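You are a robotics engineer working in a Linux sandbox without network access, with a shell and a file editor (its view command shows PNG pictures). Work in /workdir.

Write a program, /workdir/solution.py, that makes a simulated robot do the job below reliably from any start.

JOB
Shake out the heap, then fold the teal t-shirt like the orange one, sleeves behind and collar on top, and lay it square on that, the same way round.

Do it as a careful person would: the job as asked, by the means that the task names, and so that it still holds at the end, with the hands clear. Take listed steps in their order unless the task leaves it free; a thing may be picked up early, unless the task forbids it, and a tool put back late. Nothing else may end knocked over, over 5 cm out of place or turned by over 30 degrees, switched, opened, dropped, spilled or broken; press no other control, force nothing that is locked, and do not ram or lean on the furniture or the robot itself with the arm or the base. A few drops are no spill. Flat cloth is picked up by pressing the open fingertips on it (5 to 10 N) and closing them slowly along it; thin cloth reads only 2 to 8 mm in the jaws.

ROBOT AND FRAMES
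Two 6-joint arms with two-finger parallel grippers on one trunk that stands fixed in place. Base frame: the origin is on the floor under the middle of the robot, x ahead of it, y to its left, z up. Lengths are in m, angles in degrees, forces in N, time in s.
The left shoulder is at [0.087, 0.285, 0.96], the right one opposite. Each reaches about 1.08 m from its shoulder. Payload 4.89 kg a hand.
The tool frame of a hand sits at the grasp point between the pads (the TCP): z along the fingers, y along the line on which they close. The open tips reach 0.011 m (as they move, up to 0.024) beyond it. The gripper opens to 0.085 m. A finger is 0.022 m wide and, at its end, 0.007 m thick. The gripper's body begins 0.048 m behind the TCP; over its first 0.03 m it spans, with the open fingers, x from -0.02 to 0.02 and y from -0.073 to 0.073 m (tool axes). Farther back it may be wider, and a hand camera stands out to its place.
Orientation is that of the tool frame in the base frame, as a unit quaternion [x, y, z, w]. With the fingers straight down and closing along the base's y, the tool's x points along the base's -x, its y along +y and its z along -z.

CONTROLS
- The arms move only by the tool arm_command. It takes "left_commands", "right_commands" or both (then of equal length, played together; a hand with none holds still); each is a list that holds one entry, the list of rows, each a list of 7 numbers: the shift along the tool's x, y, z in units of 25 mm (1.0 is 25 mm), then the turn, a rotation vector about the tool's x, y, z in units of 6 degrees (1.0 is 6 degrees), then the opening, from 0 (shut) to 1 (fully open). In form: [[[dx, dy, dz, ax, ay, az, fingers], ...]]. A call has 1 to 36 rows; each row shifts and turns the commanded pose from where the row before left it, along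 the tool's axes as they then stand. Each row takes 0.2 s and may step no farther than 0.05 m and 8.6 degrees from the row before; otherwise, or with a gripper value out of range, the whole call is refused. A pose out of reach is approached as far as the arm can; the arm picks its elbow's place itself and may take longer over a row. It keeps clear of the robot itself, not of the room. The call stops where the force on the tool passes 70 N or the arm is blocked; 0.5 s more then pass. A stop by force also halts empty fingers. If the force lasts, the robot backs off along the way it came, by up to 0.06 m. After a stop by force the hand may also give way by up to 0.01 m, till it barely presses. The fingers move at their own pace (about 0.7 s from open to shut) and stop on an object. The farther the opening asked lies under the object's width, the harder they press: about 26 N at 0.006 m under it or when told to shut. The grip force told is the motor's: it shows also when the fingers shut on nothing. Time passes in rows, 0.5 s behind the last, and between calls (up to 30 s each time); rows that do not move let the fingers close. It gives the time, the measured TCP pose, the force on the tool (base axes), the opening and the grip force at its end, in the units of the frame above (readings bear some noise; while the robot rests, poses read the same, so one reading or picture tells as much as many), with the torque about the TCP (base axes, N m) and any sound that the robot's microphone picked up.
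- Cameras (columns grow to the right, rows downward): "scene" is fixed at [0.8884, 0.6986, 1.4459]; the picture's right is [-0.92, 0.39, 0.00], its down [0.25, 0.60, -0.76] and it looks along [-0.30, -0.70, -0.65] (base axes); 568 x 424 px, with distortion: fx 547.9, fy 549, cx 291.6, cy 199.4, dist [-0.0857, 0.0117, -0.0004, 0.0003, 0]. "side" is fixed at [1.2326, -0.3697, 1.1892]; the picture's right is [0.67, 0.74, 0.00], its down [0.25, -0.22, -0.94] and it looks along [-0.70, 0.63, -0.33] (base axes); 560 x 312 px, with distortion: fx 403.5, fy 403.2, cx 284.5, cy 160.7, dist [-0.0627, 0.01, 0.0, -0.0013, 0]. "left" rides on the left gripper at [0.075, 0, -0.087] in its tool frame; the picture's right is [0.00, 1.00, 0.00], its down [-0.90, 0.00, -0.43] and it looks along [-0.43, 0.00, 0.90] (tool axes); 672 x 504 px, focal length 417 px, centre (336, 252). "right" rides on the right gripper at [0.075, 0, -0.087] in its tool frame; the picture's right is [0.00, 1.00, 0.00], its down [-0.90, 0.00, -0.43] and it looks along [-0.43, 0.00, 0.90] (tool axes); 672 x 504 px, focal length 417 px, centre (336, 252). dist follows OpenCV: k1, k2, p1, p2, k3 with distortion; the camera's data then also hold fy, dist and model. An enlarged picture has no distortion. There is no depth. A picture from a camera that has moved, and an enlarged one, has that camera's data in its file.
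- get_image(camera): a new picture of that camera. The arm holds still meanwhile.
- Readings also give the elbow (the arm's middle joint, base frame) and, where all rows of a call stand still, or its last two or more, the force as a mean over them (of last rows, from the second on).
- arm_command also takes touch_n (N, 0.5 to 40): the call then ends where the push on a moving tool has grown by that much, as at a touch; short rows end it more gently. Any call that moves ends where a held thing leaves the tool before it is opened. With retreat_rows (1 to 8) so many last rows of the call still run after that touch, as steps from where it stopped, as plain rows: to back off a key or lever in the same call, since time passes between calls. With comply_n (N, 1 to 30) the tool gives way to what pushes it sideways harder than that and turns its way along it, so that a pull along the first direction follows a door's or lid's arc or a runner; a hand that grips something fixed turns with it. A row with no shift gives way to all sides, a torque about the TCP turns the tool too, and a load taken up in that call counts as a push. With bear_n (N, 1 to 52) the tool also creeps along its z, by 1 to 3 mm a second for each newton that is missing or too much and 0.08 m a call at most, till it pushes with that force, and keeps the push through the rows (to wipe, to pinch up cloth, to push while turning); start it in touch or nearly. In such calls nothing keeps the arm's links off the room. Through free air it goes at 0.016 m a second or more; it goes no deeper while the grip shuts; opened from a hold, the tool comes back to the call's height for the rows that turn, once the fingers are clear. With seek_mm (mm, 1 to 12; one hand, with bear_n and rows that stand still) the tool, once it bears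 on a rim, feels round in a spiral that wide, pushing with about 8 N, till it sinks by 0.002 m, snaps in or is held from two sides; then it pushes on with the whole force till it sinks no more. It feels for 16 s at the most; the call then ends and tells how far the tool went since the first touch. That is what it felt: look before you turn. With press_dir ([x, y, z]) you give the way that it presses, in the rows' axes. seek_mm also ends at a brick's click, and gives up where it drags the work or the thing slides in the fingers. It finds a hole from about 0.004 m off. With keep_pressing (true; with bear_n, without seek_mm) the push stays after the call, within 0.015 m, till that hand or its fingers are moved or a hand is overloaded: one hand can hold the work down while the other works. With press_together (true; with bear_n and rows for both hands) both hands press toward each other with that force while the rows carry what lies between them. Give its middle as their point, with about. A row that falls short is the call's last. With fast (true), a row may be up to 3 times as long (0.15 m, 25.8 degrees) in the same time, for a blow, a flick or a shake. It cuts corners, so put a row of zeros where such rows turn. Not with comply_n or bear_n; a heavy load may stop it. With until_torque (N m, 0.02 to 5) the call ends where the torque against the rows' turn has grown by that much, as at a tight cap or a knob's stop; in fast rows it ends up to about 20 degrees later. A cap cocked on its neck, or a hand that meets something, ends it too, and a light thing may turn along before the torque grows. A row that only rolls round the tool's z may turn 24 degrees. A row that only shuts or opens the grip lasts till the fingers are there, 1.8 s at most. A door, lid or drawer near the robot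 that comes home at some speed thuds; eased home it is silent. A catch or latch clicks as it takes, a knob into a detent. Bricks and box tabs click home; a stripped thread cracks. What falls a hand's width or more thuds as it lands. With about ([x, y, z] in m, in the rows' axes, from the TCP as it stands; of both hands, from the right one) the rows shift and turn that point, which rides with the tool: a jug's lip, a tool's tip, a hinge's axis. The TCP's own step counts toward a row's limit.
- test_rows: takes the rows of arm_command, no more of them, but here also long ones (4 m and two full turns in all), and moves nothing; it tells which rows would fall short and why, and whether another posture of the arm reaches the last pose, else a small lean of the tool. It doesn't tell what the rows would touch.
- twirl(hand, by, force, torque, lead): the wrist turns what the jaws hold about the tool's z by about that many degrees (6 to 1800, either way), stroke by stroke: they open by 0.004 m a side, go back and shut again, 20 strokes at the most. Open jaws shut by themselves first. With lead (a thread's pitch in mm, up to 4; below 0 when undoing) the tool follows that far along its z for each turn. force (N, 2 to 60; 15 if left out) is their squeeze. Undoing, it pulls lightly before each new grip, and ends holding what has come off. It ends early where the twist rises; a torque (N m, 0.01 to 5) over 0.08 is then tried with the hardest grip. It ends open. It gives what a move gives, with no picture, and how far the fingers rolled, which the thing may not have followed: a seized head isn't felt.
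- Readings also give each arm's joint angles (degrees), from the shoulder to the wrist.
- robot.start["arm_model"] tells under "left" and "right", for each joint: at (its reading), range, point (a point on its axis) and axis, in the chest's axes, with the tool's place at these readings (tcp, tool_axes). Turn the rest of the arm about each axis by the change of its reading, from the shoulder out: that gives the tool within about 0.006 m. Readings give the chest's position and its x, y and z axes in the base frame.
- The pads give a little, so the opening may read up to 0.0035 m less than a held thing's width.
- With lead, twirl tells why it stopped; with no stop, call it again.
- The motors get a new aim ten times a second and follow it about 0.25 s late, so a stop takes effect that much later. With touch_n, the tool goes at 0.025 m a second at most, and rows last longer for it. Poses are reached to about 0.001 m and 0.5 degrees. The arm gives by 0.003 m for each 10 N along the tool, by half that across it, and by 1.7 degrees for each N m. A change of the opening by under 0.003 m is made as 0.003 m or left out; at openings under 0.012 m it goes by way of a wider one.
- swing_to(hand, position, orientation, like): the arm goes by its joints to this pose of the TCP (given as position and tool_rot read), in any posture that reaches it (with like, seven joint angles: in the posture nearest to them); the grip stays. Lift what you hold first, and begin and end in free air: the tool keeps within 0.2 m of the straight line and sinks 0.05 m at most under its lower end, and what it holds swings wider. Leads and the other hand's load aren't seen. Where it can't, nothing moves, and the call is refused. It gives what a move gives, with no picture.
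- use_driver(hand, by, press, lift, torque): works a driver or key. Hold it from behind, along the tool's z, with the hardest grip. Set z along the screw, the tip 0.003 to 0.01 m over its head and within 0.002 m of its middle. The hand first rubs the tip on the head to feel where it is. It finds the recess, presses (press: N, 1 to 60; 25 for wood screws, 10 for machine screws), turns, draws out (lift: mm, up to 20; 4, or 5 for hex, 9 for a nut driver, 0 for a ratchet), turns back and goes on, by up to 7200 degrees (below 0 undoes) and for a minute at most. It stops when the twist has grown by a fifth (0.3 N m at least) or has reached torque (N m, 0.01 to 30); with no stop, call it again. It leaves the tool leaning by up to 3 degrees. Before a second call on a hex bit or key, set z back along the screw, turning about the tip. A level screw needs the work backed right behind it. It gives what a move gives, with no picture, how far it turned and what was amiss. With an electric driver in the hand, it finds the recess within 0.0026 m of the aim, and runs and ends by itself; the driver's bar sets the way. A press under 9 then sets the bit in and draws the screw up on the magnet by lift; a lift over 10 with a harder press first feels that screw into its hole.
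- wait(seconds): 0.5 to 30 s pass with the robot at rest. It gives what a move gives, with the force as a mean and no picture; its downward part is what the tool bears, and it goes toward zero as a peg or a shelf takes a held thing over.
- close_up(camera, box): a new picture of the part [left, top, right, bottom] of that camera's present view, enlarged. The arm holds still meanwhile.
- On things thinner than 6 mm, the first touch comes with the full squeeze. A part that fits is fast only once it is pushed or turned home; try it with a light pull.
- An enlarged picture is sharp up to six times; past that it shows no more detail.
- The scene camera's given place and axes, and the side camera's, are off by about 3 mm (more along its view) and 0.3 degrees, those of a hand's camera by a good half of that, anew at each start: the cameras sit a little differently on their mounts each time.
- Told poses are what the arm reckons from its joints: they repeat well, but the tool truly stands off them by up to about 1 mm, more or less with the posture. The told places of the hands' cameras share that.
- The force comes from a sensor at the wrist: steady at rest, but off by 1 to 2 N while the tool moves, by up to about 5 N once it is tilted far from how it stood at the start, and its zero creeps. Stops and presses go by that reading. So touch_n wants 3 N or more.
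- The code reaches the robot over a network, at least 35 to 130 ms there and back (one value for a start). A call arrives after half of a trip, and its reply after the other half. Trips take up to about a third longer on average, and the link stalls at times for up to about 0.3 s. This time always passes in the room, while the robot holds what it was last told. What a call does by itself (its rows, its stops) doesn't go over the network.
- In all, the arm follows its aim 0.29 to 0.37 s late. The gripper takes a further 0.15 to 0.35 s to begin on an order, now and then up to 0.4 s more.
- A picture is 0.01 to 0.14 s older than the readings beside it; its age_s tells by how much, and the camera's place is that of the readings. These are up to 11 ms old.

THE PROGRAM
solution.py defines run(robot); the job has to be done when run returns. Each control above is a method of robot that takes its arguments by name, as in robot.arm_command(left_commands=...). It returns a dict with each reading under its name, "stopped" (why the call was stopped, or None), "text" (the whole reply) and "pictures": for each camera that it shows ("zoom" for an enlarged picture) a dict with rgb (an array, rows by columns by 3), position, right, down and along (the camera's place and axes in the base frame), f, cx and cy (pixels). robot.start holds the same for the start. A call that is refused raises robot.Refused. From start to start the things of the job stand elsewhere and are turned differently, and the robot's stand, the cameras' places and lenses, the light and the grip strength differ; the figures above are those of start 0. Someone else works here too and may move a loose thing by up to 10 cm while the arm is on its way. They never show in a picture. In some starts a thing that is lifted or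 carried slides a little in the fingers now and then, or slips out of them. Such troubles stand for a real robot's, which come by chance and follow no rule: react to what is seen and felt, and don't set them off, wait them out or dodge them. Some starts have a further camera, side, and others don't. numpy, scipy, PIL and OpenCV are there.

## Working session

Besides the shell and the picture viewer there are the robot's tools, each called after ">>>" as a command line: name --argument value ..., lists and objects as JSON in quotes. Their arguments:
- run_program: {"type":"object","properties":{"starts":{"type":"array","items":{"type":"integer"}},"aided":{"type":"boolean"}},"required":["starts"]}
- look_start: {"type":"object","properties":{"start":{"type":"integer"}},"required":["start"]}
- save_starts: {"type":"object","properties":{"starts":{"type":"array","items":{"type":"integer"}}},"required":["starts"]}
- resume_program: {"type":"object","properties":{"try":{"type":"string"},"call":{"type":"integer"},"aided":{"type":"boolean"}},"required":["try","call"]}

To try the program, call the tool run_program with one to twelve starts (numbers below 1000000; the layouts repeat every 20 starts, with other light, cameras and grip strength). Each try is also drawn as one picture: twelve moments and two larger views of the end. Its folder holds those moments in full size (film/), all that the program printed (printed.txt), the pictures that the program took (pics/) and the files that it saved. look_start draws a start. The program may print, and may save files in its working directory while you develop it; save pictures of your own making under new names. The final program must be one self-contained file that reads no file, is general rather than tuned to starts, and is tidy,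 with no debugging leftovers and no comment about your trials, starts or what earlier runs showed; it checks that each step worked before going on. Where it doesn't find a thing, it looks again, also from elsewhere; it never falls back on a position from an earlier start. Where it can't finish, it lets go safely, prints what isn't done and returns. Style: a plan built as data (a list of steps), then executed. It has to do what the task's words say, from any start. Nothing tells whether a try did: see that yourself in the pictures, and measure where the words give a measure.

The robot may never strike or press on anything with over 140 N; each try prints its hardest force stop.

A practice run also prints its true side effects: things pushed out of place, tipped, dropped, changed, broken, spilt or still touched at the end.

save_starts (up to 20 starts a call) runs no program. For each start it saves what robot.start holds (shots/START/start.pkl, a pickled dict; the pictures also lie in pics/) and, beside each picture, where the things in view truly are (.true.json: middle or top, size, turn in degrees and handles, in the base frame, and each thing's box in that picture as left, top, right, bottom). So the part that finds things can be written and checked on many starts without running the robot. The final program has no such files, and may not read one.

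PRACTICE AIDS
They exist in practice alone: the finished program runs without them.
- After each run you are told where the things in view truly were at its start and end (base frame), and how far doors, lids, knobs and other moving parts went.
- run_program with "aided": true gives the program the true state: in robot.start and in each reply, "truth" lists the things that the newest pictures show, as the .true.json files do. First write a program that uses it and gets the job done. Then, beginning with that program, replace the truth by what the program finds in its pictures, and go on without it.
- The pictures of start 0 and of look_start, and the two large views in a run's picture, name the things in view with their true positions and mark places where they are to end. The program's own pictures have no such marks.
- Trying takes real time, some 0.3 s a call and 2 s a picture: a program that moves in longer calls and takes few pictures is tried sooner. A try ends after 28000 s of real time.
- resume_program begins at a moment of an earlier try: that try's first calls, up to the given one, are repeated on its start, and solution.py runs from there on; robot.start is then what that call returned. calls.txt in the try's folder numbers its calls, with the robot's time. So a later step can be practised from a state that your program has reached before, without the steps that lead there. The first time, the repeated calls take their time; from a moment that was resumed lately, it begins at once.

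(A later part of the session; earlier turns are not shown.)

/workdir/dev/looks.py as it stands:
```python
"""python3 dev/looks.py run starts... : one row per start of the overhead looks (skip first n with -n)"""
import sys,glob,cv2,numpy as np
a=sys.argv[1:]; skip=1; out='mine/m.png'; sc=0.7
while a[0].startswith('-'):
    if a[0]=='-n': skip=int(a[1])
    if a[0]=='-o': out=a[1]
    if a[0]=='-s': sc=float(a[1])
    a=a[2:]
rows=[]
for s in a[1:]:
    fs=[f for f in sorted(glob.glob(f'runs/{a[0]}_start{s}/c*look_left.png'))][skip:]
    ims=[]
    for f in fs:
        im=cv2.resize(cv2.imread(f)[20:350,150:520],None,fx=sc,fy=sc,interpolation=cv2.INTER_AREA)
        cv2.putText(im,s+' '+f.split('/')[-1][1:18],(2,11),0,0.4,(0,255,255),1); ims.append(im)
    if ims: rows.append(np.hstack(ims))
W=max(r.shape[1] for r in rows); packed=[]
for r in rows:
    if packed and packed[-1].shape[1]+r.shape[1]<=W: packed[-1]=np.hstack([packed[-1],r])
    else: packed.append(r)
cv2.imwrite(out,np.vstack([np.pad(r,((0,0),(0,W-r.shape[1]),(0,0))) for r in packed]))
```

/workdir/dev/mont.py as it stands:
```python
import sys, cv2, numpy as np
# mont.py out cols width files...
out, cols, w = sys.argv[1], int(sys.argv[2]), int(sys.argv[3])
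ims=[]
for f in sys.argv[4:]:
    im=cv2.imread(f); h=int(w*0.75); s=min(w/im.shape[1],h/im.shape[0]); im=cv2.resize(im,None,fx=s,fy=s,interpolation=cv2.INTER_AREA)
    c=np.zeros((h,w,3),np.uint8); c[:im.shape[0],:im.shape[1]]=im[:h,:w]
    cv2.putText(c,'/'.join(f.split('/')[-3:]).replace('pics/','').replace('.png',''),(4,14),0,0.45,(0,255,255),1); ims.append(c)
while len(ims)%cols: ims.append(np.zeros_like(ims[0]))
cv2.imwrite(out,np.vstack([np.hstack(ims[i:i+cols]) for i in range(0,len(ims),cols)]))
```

```bash
cd /workdir; ls runs | tail -5; cat solution.py | head; cat runs/007_start5/log.txt | head -62
```

```text
007_start6
007_start7
007_start9
008_start5
009_start13
import time, os
def run(robot):
    print(time.strftime('%X'), robot.start.get('clock'), list(robot.start)[:40], os.getcwd())
    robot.wait(seconds=3)
    print(time.strftime('%X'))
5 {'tight': 1, 'hem_u': 0.1, 'hem_pinch': 'across', 'half': 2, 'carry': 'scoop', 'fold_v': 0.228, 'heap': (0.085, 0.085)}
1 1.5/2 run.find_pile | L 655,560,1315 o85.1 F1,0,1 | R 550,-200,1000 o85.1 F-1,0,0 
2 run.find_pile PIC left [[[0.718, 0.245, 0.742], [0.794, 0.263, 0.741], [0.816, 0.142, 0.741], [0.738, 0.313, 0.744]], [0.89, 0.187, 0.741], 0.868, 0.17]
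3 3.3/5 open_heap.look | L 655,159,1315 o85.1 F1,-2,0 | R 550,-201,1000 o85.1 F0,0,0 
4 open_heap.look PIC left [[[0.718, 0.245, 0.742], [0.794, 0.263, 0.741], [0.816, 0.142, 0.741], [0.738, 0.313, 0.744]], [0.89, 0.187, 0.741], 0.868, 0.17]
    fit [0.978 0.317] 246 -1 12.0 area 0.029 print 0
5 6.3/9 open_heap.lift_heap | L 603,322,1190 o85.1 F-1,1,2 | R 758,215,930 o85.1 F0,0,0 
6 10.6/76 open_heap.lift_heap | L 603,322,1190 o85.1 F-2,1,2 | R 786,238,820 o5.9 F1,0,0 
7 14.4/165 open_heap.lift_heap | L 603,322,1190 o85.1 F0,1,3 | R 762,50,1479 o5.6 F4,1,2 
8 open_heap.take_lowest PIC left [[[0.792, 0.085, 1.288], [0.8, 0.121, 1.388], [0.865, 0.098, 1.302], [0.743, 0.134, 1.247]], [0.887, 0.051, 1.356], 1.532, 0.11]
    tip [0.691 0.212 1.237]
9 15.9/198 open_heap.take_lowest | L 610,166,1278 o85.1 F-1,1,3 | R 763,50,1478 o5.6 F5,2,2 
10 open_heap.take_lowest PIC left [[[0.793, 0.086, 1.288], [0.802, 0.121, 1.388], [0.866, 0.098, 1.302], [0.747, 0.134, 1.247]], [0.887, 0.05, 1.356], 1.531, 0.11]
11 17.3/226 open_heap.take_lowest | L 577,100,1278 o85.1 F0,1,1 | R 763,50,1479 o5.6 F4,2,2 
12 open_heap.take_lowest PIC left [[[0.792, 0.086, 1.288], [0.801, 0.121, 1.388], [0.866, 0.097, 1.303], [0.748, 0.135, 1.247]], [0.887, 0.049, 1.356], 1.532, 0.11]
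    tip [0.751 0.128 1.267]
13 21.5/312 open_heap.take_lowest | L 756,126,1266 o4.1 F-2,1,1 | R 763,50,1479 o5.6 F4,2,1 
14 24.1/381 open_heap.hand_over | L 749,216,1360 o3.7 F-1,1,0 | R 666,-32,1361 o85.1 F5,2,2 
15 25.8/406 open_heap.hand_over | L 740,200,1480 o3.7 F0,1,1 | R 660,-103,1042 o85.1 F4,2,0 
16 open_heap.take_lowest PIC right [[[0.727, 0.224, 1.169], [0.688, 0.231, 1.0], [0.804, 0.225, 1.044], [0.745, 0.202, 1.454]], [0.73, 0.245, 1.296], 1.507, 0.1]
    tip [0.699 0.224 1.022]
17 27.6/431 open_heap.take_lowest | L 740,201,1479 o3.7 F-1,0,0 | R 573,105,1062 o85.1 F4,1,2 
18 open_heap.take_lowest PIC right [[[0.737, 0.204, 1.165], [0.702, 0.196, 0.994], [0.815, 0.197, 1.042], [0.745, 0.204, 1.453]], [0.742, 0.244, 1.292], 1.507, 0.11]
    tip [0.696 0.18  1.028]
19 32.3/489 open_heap.take_lowest | L 740,200,1480 o3.7 F-1,1,0 | R 701,180,1027 o2.2 F4,1,3 
20 36.9/568 open_heap.lay_stretched | L 886,360,791 o3.7 F0,0,1 | R 886,-80,791 o2.2 F0,0,2 
21 38.8/611 lay_stretched.let_go | L 873,361,862 o44.8 F1,-1,0 | R 872,-86,862 o45.1 F1,0,1 
22 40.5/620 open_heap.look | L 653,159,1315 o85.1 F0,-1,1 | R 550,-199,1000 o85.1 F0,1,0 
23 open_heap.look PIC left [[[0.678, 0.12, 0.752], [0.889, -0.106, 0.741], [0.65, -0.009, 0.748], [0.87, 0.356, 0.766]], [0.729, 0.269, 0.742], 0.793, 0.55]
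    fit [0.718 0.271] 321 -1 2.5 area 0.099 print 0
    fit [0.718 0.271] 321 -1 2.5 area 0.099 print 0
24 43.5/635 lift_and_lay.pinch | L 666,58,766 o42.5 F0,-1,1 | R 922,-82,769 o42.2 F0,1,6 
25 52.5/837 lift_and_lay.pinch | L 668,58,766 o3.3 F1,-1,6 | R 922,-82,770 o4.1 F-1,0,7 
26 55.3/910 spread.lift_and_lay | L 842,271,1262 o3.3 F1,-3,0 | R 841,-56,1204 o4.1 F0,2,2 
27 56.8/935 spread.lift_and_lay | L 842,268,1261 o3.3 F1,-5,-1 | R 842,-67,1203 o4.1 F0,4,2 stopped in row 5 (right hand): the force on the tool changed by as much as was asked; the commanded pose now lies on the row's line, as far along as t
    slack -0.004
28 59.1/984 spread.lift_and_lay | L 839,272,1266 o3.3 F0,-3,0 | R 838,-60,1206 o4.1 F0,3,2 
29 spread.lift_and_lay PIC scene [[[0.953, 0.006, 0.99], [0.819, -0.029, 1.149], [0.823, 0.256, 1.203], [0.797, 0.154, 0.798]], [0.842, 0.295, 1.04], 1.256, 0.16]
30 64.3/1089 spread.lift_and_lay | L 527,271,787 o3.3 F2,-4,0 | R 587,-62,774 o4.1 F0,4,4 
31 66.2/1122 lift_and_lay.let_go | L 505,272,852 o30.0 F1,0,0 | R 567,-62,840 o30.0 F1,0,2 
32 69.3/1138 lift_and_lay.look | L 656,160,1315 o85.1 F0,0,1 | R 549,-200,1000 o85.1 F0,0,1 
33 lift_and_lay.look PIC left [[[0.824, -0.046, 0.744], [0.627, -0.036, 0.742], [0.565, 0.187, 0.635], [0.989, 0.173, 0.746]], [0.73, 0.298, 0.742], 0.786, 0.61]
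    fit [0.72  0.305] 270 1 3.9 area 0.106 print 0
34 72.9/1158 lift_and_lay.pinch | L 910,206,766 o42.5 F1,-1,2 | R 794,-17,766 o42.5 F-1,0,1 
35 81.5/1303 lift_and_lay.pinch | L 910,206,766 o3.7 F-1,0,8 | R 795,-18,766 o4.1 F0,1,7 
36 84.0/1336 spread.lift_and_lay | L 842,273,1262 o3.7 F0,-1,-1 | R 840,-56,1201 o4.1 F-1,0,1 
37 86.9/1365 spread.lift_and_lay | L 842,273,1261 o3.7 F0,-2,0 | R 840,-106,1201 o4.1 F0,1,1 
    slack 0.0349
38 spread.lift_and_lay PIC scene [[[0.859, -0.132, 1.183], [0.838, -0.111, 0.887], [0.818, 0.237, 0.806], [0.872, 0.269, 1.172]], [0.834, 0.329, 1.065], 1.251, 0.12]
39 91.8/1424 spread.lift_and_lay | L 525,275,788 o3.7 F0,-1,1 | R 584,-100,775 o4.1 F1,1,3 
40 93.7/1442 lift_and_lay.let_go | L 503,275,854 o30.3 F0,-1,1 | R 562,-99,842 o30.0 F1,0,2 
41 96.1/1451 lift_and_lay.look | L 653,161,1317 o85.1 F0,-1,1 | R 549,-200,1001 o85.1 F0,0,1 
42 lift_and_lay.look PIC left [[[0.556, -0.118, 0.724], [0.881, -0.112, 0.742], [0.955, 0.228, 0.741], [0.596, 0.263, 0.76]], [0.703, 0.349, 0.742], 0.761, 0.86]
    fit [0.703 0.358] 273 1 4.4 area 0.154 print 887
    flat [0.111, 0.495, 95.426, -87.54, 0.703, 0.356, 0.154]
    fit [0.703 0.358] 273 1 4.4 area 0.154 print 887
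    flat [0.111, 0.495, 95.426, -87.54, 0.703, 0.356, 0.154]
43 98.9/1459 lift_and_lay.pinch | L 810,314,766 o42.5 F1,-1,0 | R 824,-94,767 o42.5 F-1,0,2 
44 107.4/1583 lift_and_lay.pinch | L 810,314,766 o4.1 F-1,0,7 | R 824,-94,767 o4.1 F-1,0,7 
45 110.3/1623 fold_first_side.lift_and_lay | L 838,321,1173 o4.1 F1,-1,0 | R 840,-74,1165 o3.7 F0,0,1 
46 113.3/1657 fold_first_side.lift_and_lay | L 838,320,1173 o4.1 F1,-3,1 | R 840,-119,1166 o3.7 F0,2,1 stopped in row 11 (right hand): the force on the tool changed by as much as was asked; the commanded pose now lies on the row's line, as far along as 
    slack 0.0303
```

```bash
cd /workdir; python3 dev/looks.py -s 0.62 007 2 5 7 9 11 13 14 15 19 0 4 6
```

```text
(no output)
```

View /workdir/mine/m.png

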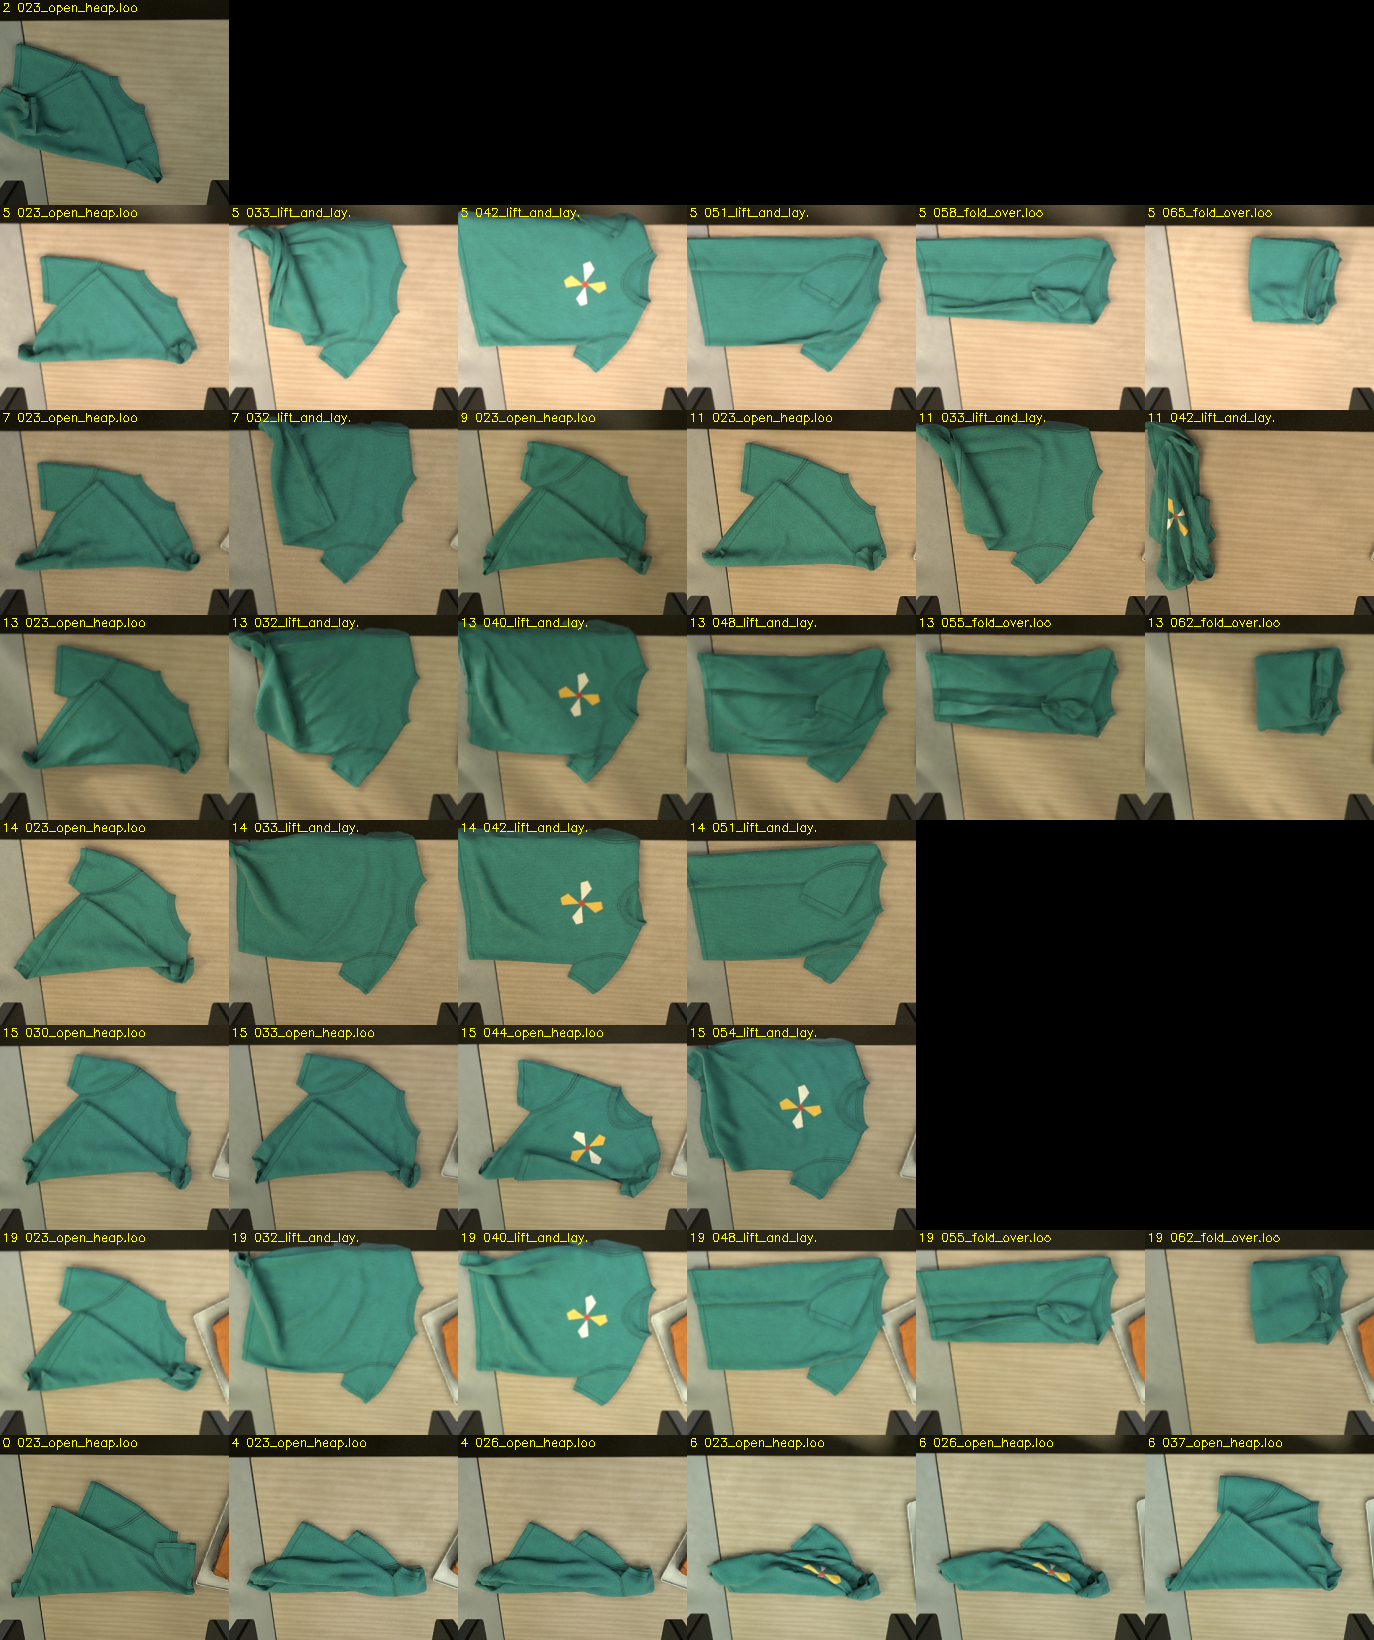

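```bash
cd /workdir; for s in 4 6 0; do echo == $s; grep -v '^    fit' runs/007_start$s/log.txt | sed -n 6,30p | cut -c1-190 | grep -v 'PIC right\|01[02] \|^10 '; done; for s in 2 7 9 11; do echo == $s; tail -n 7 runs/007_start$s/log.txt | cut -c1-230; done; python3 dev/mont.py mine/m.png 5 380 $(for s in 4 6 0 5; do ls runs/007_start$s/c0{08,10,12,16,18}*.png; done)
```

```text
== 4
5 6.0/9 open_heap.lift_heap | L 604,322,1190 o85.1 F-2,0,1 | R 758,204,954 o59.6 F0,0,0 
6 8.3/35 open_heap.lift_heap | L 604,322,1190 o85.1 F-2,0,0 | R 777,219,840 o4.4 F0,0,1 
7 11.5/92 open_heap.lift_heap | L 604,322,1190 o85.1 F-2,0,0 | R 760,49,1480 o4.4 F-2,-1,-1 
8 open_heap.take_lowest PIC left [[[0.795, 0.15, 1.292], [0.815, 0.095, 1.287], [0.759, 0.091, 1.195], [0.855, 0.143, 1.234]], [0.779, 0.035, 1.229], 1.507, 0.11]
    tip [0.684 0.205 1.202]
9 13.3/120 open_heap.take_lowest | L 607,167,1242 o85.1 F-3,1,0 | R 760,50,1480 o4.4 F-1,0,-1 
11 14.7/141 open_heap.take_lowest | L 575,99,1243 o85.1 F-3,2,0 | R 760,50,1480 o4.4 F-2,-1,-1 
12 open_heap.take_lowest PIC left [[[0.797, 0.145, 1.291], [0.814, 0.089, 1.286], [0.758, 0.08, 1.194], [0.85, 0.133, 1.231]], [0.776, 0.028, 1.231], 1.507, 0.11]
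    tip [0.761 0.075 1.22 ]
13 18.3/204 open_heap.take_lowest | L 766,74,1219 o4.4 F-4,2,0 | R 760,50,1480 o4.4 F-1,-1,-1 
14 21.2/302 open_heap.hand_over | L 751,231,1359 o4.4 F-4,2,-1 | R 667,-47,1360 o85.1 F-1,-1,0 
15 23.0/336 open_heap.hand_over | L 740,200,1480 o4.4 F-4,2,-1 | R 658,-103,1041 o85.1 F-1,-1,-1 
    tip [0.774 0.061 1.046]
17 24.9/368 open_heap.take_lowest | L 740,201,1480 o4.4 F-4,2,0 | R 573,104,1087 o85.1 F-2,0,0 
    tip [0.824 0.153 1.058]
19 28.8/432 open_heap.take_lowest | L 740,200,1480 o4.4 F-4,2,0 | R 828,156,1057 o10.0 F-2,0,0 
20 34.2/547 open_heap.lay_stretched | L 885,351,791 o4.4 F-1,0,0 | R 886,-69,790 o4.1 F-1,0,0 
21 36.2/606 lay_stretched.let_go | L 870,351,862 o45.1 F-1,1,0 | R 873,-74,862 o44.8 F-1,0,0 
22 38.9/623 open_heap.look | L 655,159,1315 o85.1 F0,0,0 | R 550,-199,1000 o85.1 F0,0,0 
23 open_heap.look PIC left [[[0.901, -0.115, 0.742], [0.728, 0.052, 0.75], [0.869, 0.378, 0.741], [0.761, 0.198, 0.749]], [0.904, 0.342, 0.752], 0.786, 0.38]
TROUBLE the shirt is still bunched
24 42.0/628 run.let_go | L 656,159,1390 o85.1 F0,0,0 | R 550,-200,1076 o85.1 F0,0,-1 
== 6
5 5.8/9 open_heap.lift_heap | L 603,322,1190 o85.2 F1,1,-1 | R 756,200,952 o60.9 F0,0,0 
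6 9.1/53 open_heap.lift_heap | L 603,322,1190 o85.2 F0,1,-1 | R 776,215,840 o4.1 F0,0,1 
7 12.9/120 open_heap.lift_heap | L 603,322,1190 o85.2 F0,1,-1 | R 760,51,1479 o4.1 F1,-1,-1 
8 open_heap.take_lowest PIC left [[[0.814, 0.123, 1.284], [0.825, 0.077, 1.28], [0.756, 0.08, 1.198], [0.845, 0.126, 1.228]], [0.772, 0.024, 1.231], 1.509, 0.11]
    tip [0.677 0.207 1.201]
9 14.5/144 open_heap.take_lowest | L 606,168,1242 o85.2 F1,1,-1 | R 760,50,1479 o4.1 F2,-1,-2 
11 15.9/165 open_heap.take_lowest | L 574,101,1242 o85.2 F1,1,-2 | R 759,51,1480 o4.1 F1,0,-1 
12 open_heap.take_lowest PIC left [[[0.812, 0.126, 1.286], [0.825, 0.08, 1.281], [0.754, 0.078, 1.199], [0.842, 0.132, 1.229]], [0.773, 0.026, 1.231], 1.51, 0.11]
    tip [0.753 0.074 1.225]
13 19.7/223 open_heap.take_lowest | L 758,72,1224 o4.8 F0,0,-2 | R 759,51,1480 o4.1 F1,0,-2 
14 22.7/310 open_heap.hand_over | L 750,228,1360 o4.8 F0,0,-2 | R 667,-44,1360 o84.8 F2,0,0 
15 24.6/340 open_heap.hand_over | L 740,200,1480 o4.8 F0,0,-2 | R 659,-103,1042 o84.8 F0,1,0 
    tip [0.714 0.04  1.052]
17 27.3/377 open_heap.take_lowest | L 740,200,1480 o4.8 F0,0,-2 | R 574,103,1092 o84.8 F0,0,0 
    tip [0.752 0.16  1.07 ]
19 31.3/431 open_heap.take_lowest | L 740,200,1480 o4.8 F1,0,-1 | R 756,163,1069 o3.6 F2,0,0 
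20 36.1/514 open_heap.lay_stretched | L 887,342,791 o4.8 F0,0,-2 | R 885,-60,789 o3.6 F0,0,0 
21 38.2/565 lay_stretched.let_go | L 872,342,862 o44.9 F0,0,-1 | R 871,-65,861 o44.9 F0,0,0 
22 41.0/576 open_heap.look | L 657,159,1315 o84.8 F1,0,0 | R 550,-200,1001 o85.2 F0,0,0 
23 open_heap.look PIC left [[[0.876, -0.093, 0.742], [0.896, 0.034, 0.75], [0.881, 0.367, 0.746], [0.751, 0.204, 0.747]], [0.909, 0.339, 0.757], 0.819, 0.34]
TROUBLE the shirt is still bunched
24 44.0/580 run.let_go | L 657,159,1390 o84.8 F0,0,-1 | R 550,-200,1075 o85.2 F0,0,0 
== 0
5 6.5/10 open_heap.lift_heap | L 603,320,1191 o85.3 F0,0,0 | R 760,198,932 o85.3 F0,0,1 
6 11.2/116 open_heap.lift_heap | L 604,320,1191 o85.3 F1,1,-1 | R 779,213,819 o8.8 F0,1,1 
7 15.0/237 open_heap.lift_heap | L 604,320,1191 o85.3 F1,0,-1 | R 758,49,1480 o8.4 F0,3,2 
8 open_heap.take_lowest PIC left [[[0.871, 0.118, 1.326], [0.831, 0.044, 1.389], [0.825, 0.125, 1.292], [0.831, 0.008, 1.257]], [0.803, 0.12, 1.283], 1.517, 0.12]
    tip [0.685 0.208 1.226]
9 16.6/284 open_heap.take_lowest | L 606,167,1267 o85.3 F0,1,-1 | R 759,50,1480 o8.4 F0,3,2 
11 18.0/323 open_heap.take_lowest | L 572,100,1266 o85.3 F0,1,-1 | R 759,50,1479 o8.4 F0,3,2 
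12 open_heap.take_lowest PIC left [[[0.872, 0.117, 1.326], [0.831, 0.044, 1.388], [0.826, 0.126, 1.292], [0.831, 0.001, 1.257]], [0.803, 0.122, 1.283], 1.517, 0.12]
    tip [0.738 0.089 1.274]
13 20.7/391 open_heap.take_lowest | L 742,87,1273 o2.4 F0,2,-1 | R 759,50,1480 o8.4 F0,3,2 
14 24.3/467 open_heap.hand_over | L 751,211,1359 o2.4 F0,1,-1 | R 668,-25,1359 o85.3 F0,3,2 
15 26.9/495 open_heap.hand_over | L 740,200,1481 o2.4 F0,2,-2 | R 659,-102,1040 o85.3 F-1,1,3 
    tip [0.834 0.346 0.975]
17 28.8/514 open_heap.take_lowest | L 739,200,1480 o2.4 F1,1,-2 | R 572,103,1015 o85.3 F0,2,3 
    tip [0.764 0.155 0.993]
19 32.5/575 open_heap.take_lowest | L 739,200,1480 o2.4 F1,1,-2 | R 769,158,992 o10.4 F0,3,3 
20 38.0/679 open_heap.lay_stretched | L 889,371,792 o2.4 F0,1,0 | R 885,-106,790 o2.8 F-1,2,1 
21 40.0/711 lay_stretched.let_go | L 874,372,863 o45.6 F0,1,0 | R 872,-110,862 o44.8 F-1,1,1 
22 41.8/716 open_heap.look | L 656,160,1316 o84.8 F0,1,0 | R 550,-200,1001 o85.3 F0,0,0 
23 open_heap.look PIC left [[[0.696, 0.007, 0.742], [0.903, -0.128, 0.753], [0.638, 0.116, 0.744], [0.802, 0.371, 0.75]], [0.817, 0.342, 0.742], 0.776, 0.56]
24 44.9/733 lift_and_lay.pinch | L 684,160,767 o42.4 F0,0,0 | R 955,-112,770 o42.0 F0,0,3 
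25 53.9/933 lift_and_lay.pinch | L 685,160,767 o3.6 F1,0,8 | R 955,-112,768 o2.0 F-2,0,8 
== 2
    fit [0.747 0.196] 312 -1 2.3 area 0.104 print 0
    fit [0.747 0.196] 312 -1 2.3 area 0.104 print 0
24 47.2/711 lift_and_lay.pinch | L 664,-6,767 o42.1 F0,0,0 | R 845,-148,766 o41.6 F0,0,2 
25 55.8/915 lift_and_lay.pinch | L 664,-7,766 o3.7 F1,0,7 | R 845,-148,768 o3.9 F1,0,7 
26 58.6/989 spread.lift_and_lay | L 843,270,1261 o1.2 F-1,0,0 | R 839,-69,1201 o3.7 F1,0,-2 stopped in row 10 (left hand): the held thing left the tool; the commanded pose is now the measured one
27 61.0/1042 spread.lift_and_lay | L 840,272,1266 o0.0 F-1,0,0 | R 840,-72,1206 o3.7 F2,-1,-2 
TROUBLE Trouble('the left hand holds no cloth')
== 7
31 65.8/1132 lift_and_lay.look | L 653,160,1316 o85.2 F0,0,0 | R 549,-200,1000 o84.8 F0,0,0 
32 lift_and_lay.look PIC left [[[0.799, 0.136, 0.754], [0.596, 0.011, 0.741], [0.57, 0.255, 0.631], [0.986, 0.168, 0.751]], [0.743, 0.315, 0.742], 0.789, 0.63]
    fit [0.749 0.326] 261 1 3.2 area 0.113 print 0
33 68.5/1142 lift_and_lay.pinch | L 922,196,765 o42.4 F0,0,4 | R 829,13,767 o42.4 F0,1,7 
34 73.7/1248 lift_and_lay.pinch | L 923,196,767 o3.2 F-1,0,7 | R 829,14,769 o6.8 F1,1,6 
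35 76.5/1303 spread.lift_and_lay | L 842,272,1261 o3.2 F0,0,-2 | R 842,-72,1201 o0.4 F0,-1,0 stopped in row 9 (right hand): the held thing left the tool; the commanded pose is now the measured one
TROUBLE Trouble('the right hand holds no cloth')
== 9
22 39.1/611 open_heap.look | L 654,159,1315 o85.3 F0,1,0 | R 550,-199,1000 o85.0 F0,0,0 
23 open_heap.look PIC left [[[0.709, 0.083, 0.755], [0.913, -0.071, 0.768], [0.607, 0.068, 0.741], [0.91, 0.357, 0.788]], [0.74, 0.315, 0.742], 0.788, 0.56]
    fit [0.736 0.323] 303 -1 4.9 area 0.102 print 0
    fit [0.736 0.323] 303 -1 4.9 area 0.102 print 0
24 42.2/627 lift_and_lay.pinch | L 630,133,767 o42.5 F0,0,0 | R 960,-70,773 o42.1 F0,-1,1 
25 50.7/772 lift_and_lay.pinch | L 631,133,766 o4.0 F2,1,6 | R 963,-69,767 o0.0 F-1,0,7 
TROUBLE Trouble('the right hand holds no cloth')
== 11
40 91.8/1490 lift_and_lay.let_go | L 504,273,853 o30.0 F0,1,-1 | R 564,-61,840 o30.0 F0,0,2 
41 94.0/1498 lift_and_lay.look | L 655,161,1317 o85.3 F0,0,0 | R 550,-200,1001 o85.3 F-1,0,0 
42 lift_and_lay.look PIC left [[[0.574, -0.102, 0.756], [0.768, -0.066, 0.741], [0.956, -0.106, 0.741], [0.851, 0.011, 0.763]], [0.956, 0.028, 0.747], 0.799, 0.33]
    fit [ 0.689 -0.   ] 297 1 8.2 area 0.058 print 452
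TROUBLE no sleeve lies free
    fit [ 0.689 -0.   ] 297 1 8.2 area 0.058 print 452
TROUBLE Trouble('no sleeve lies free')
```

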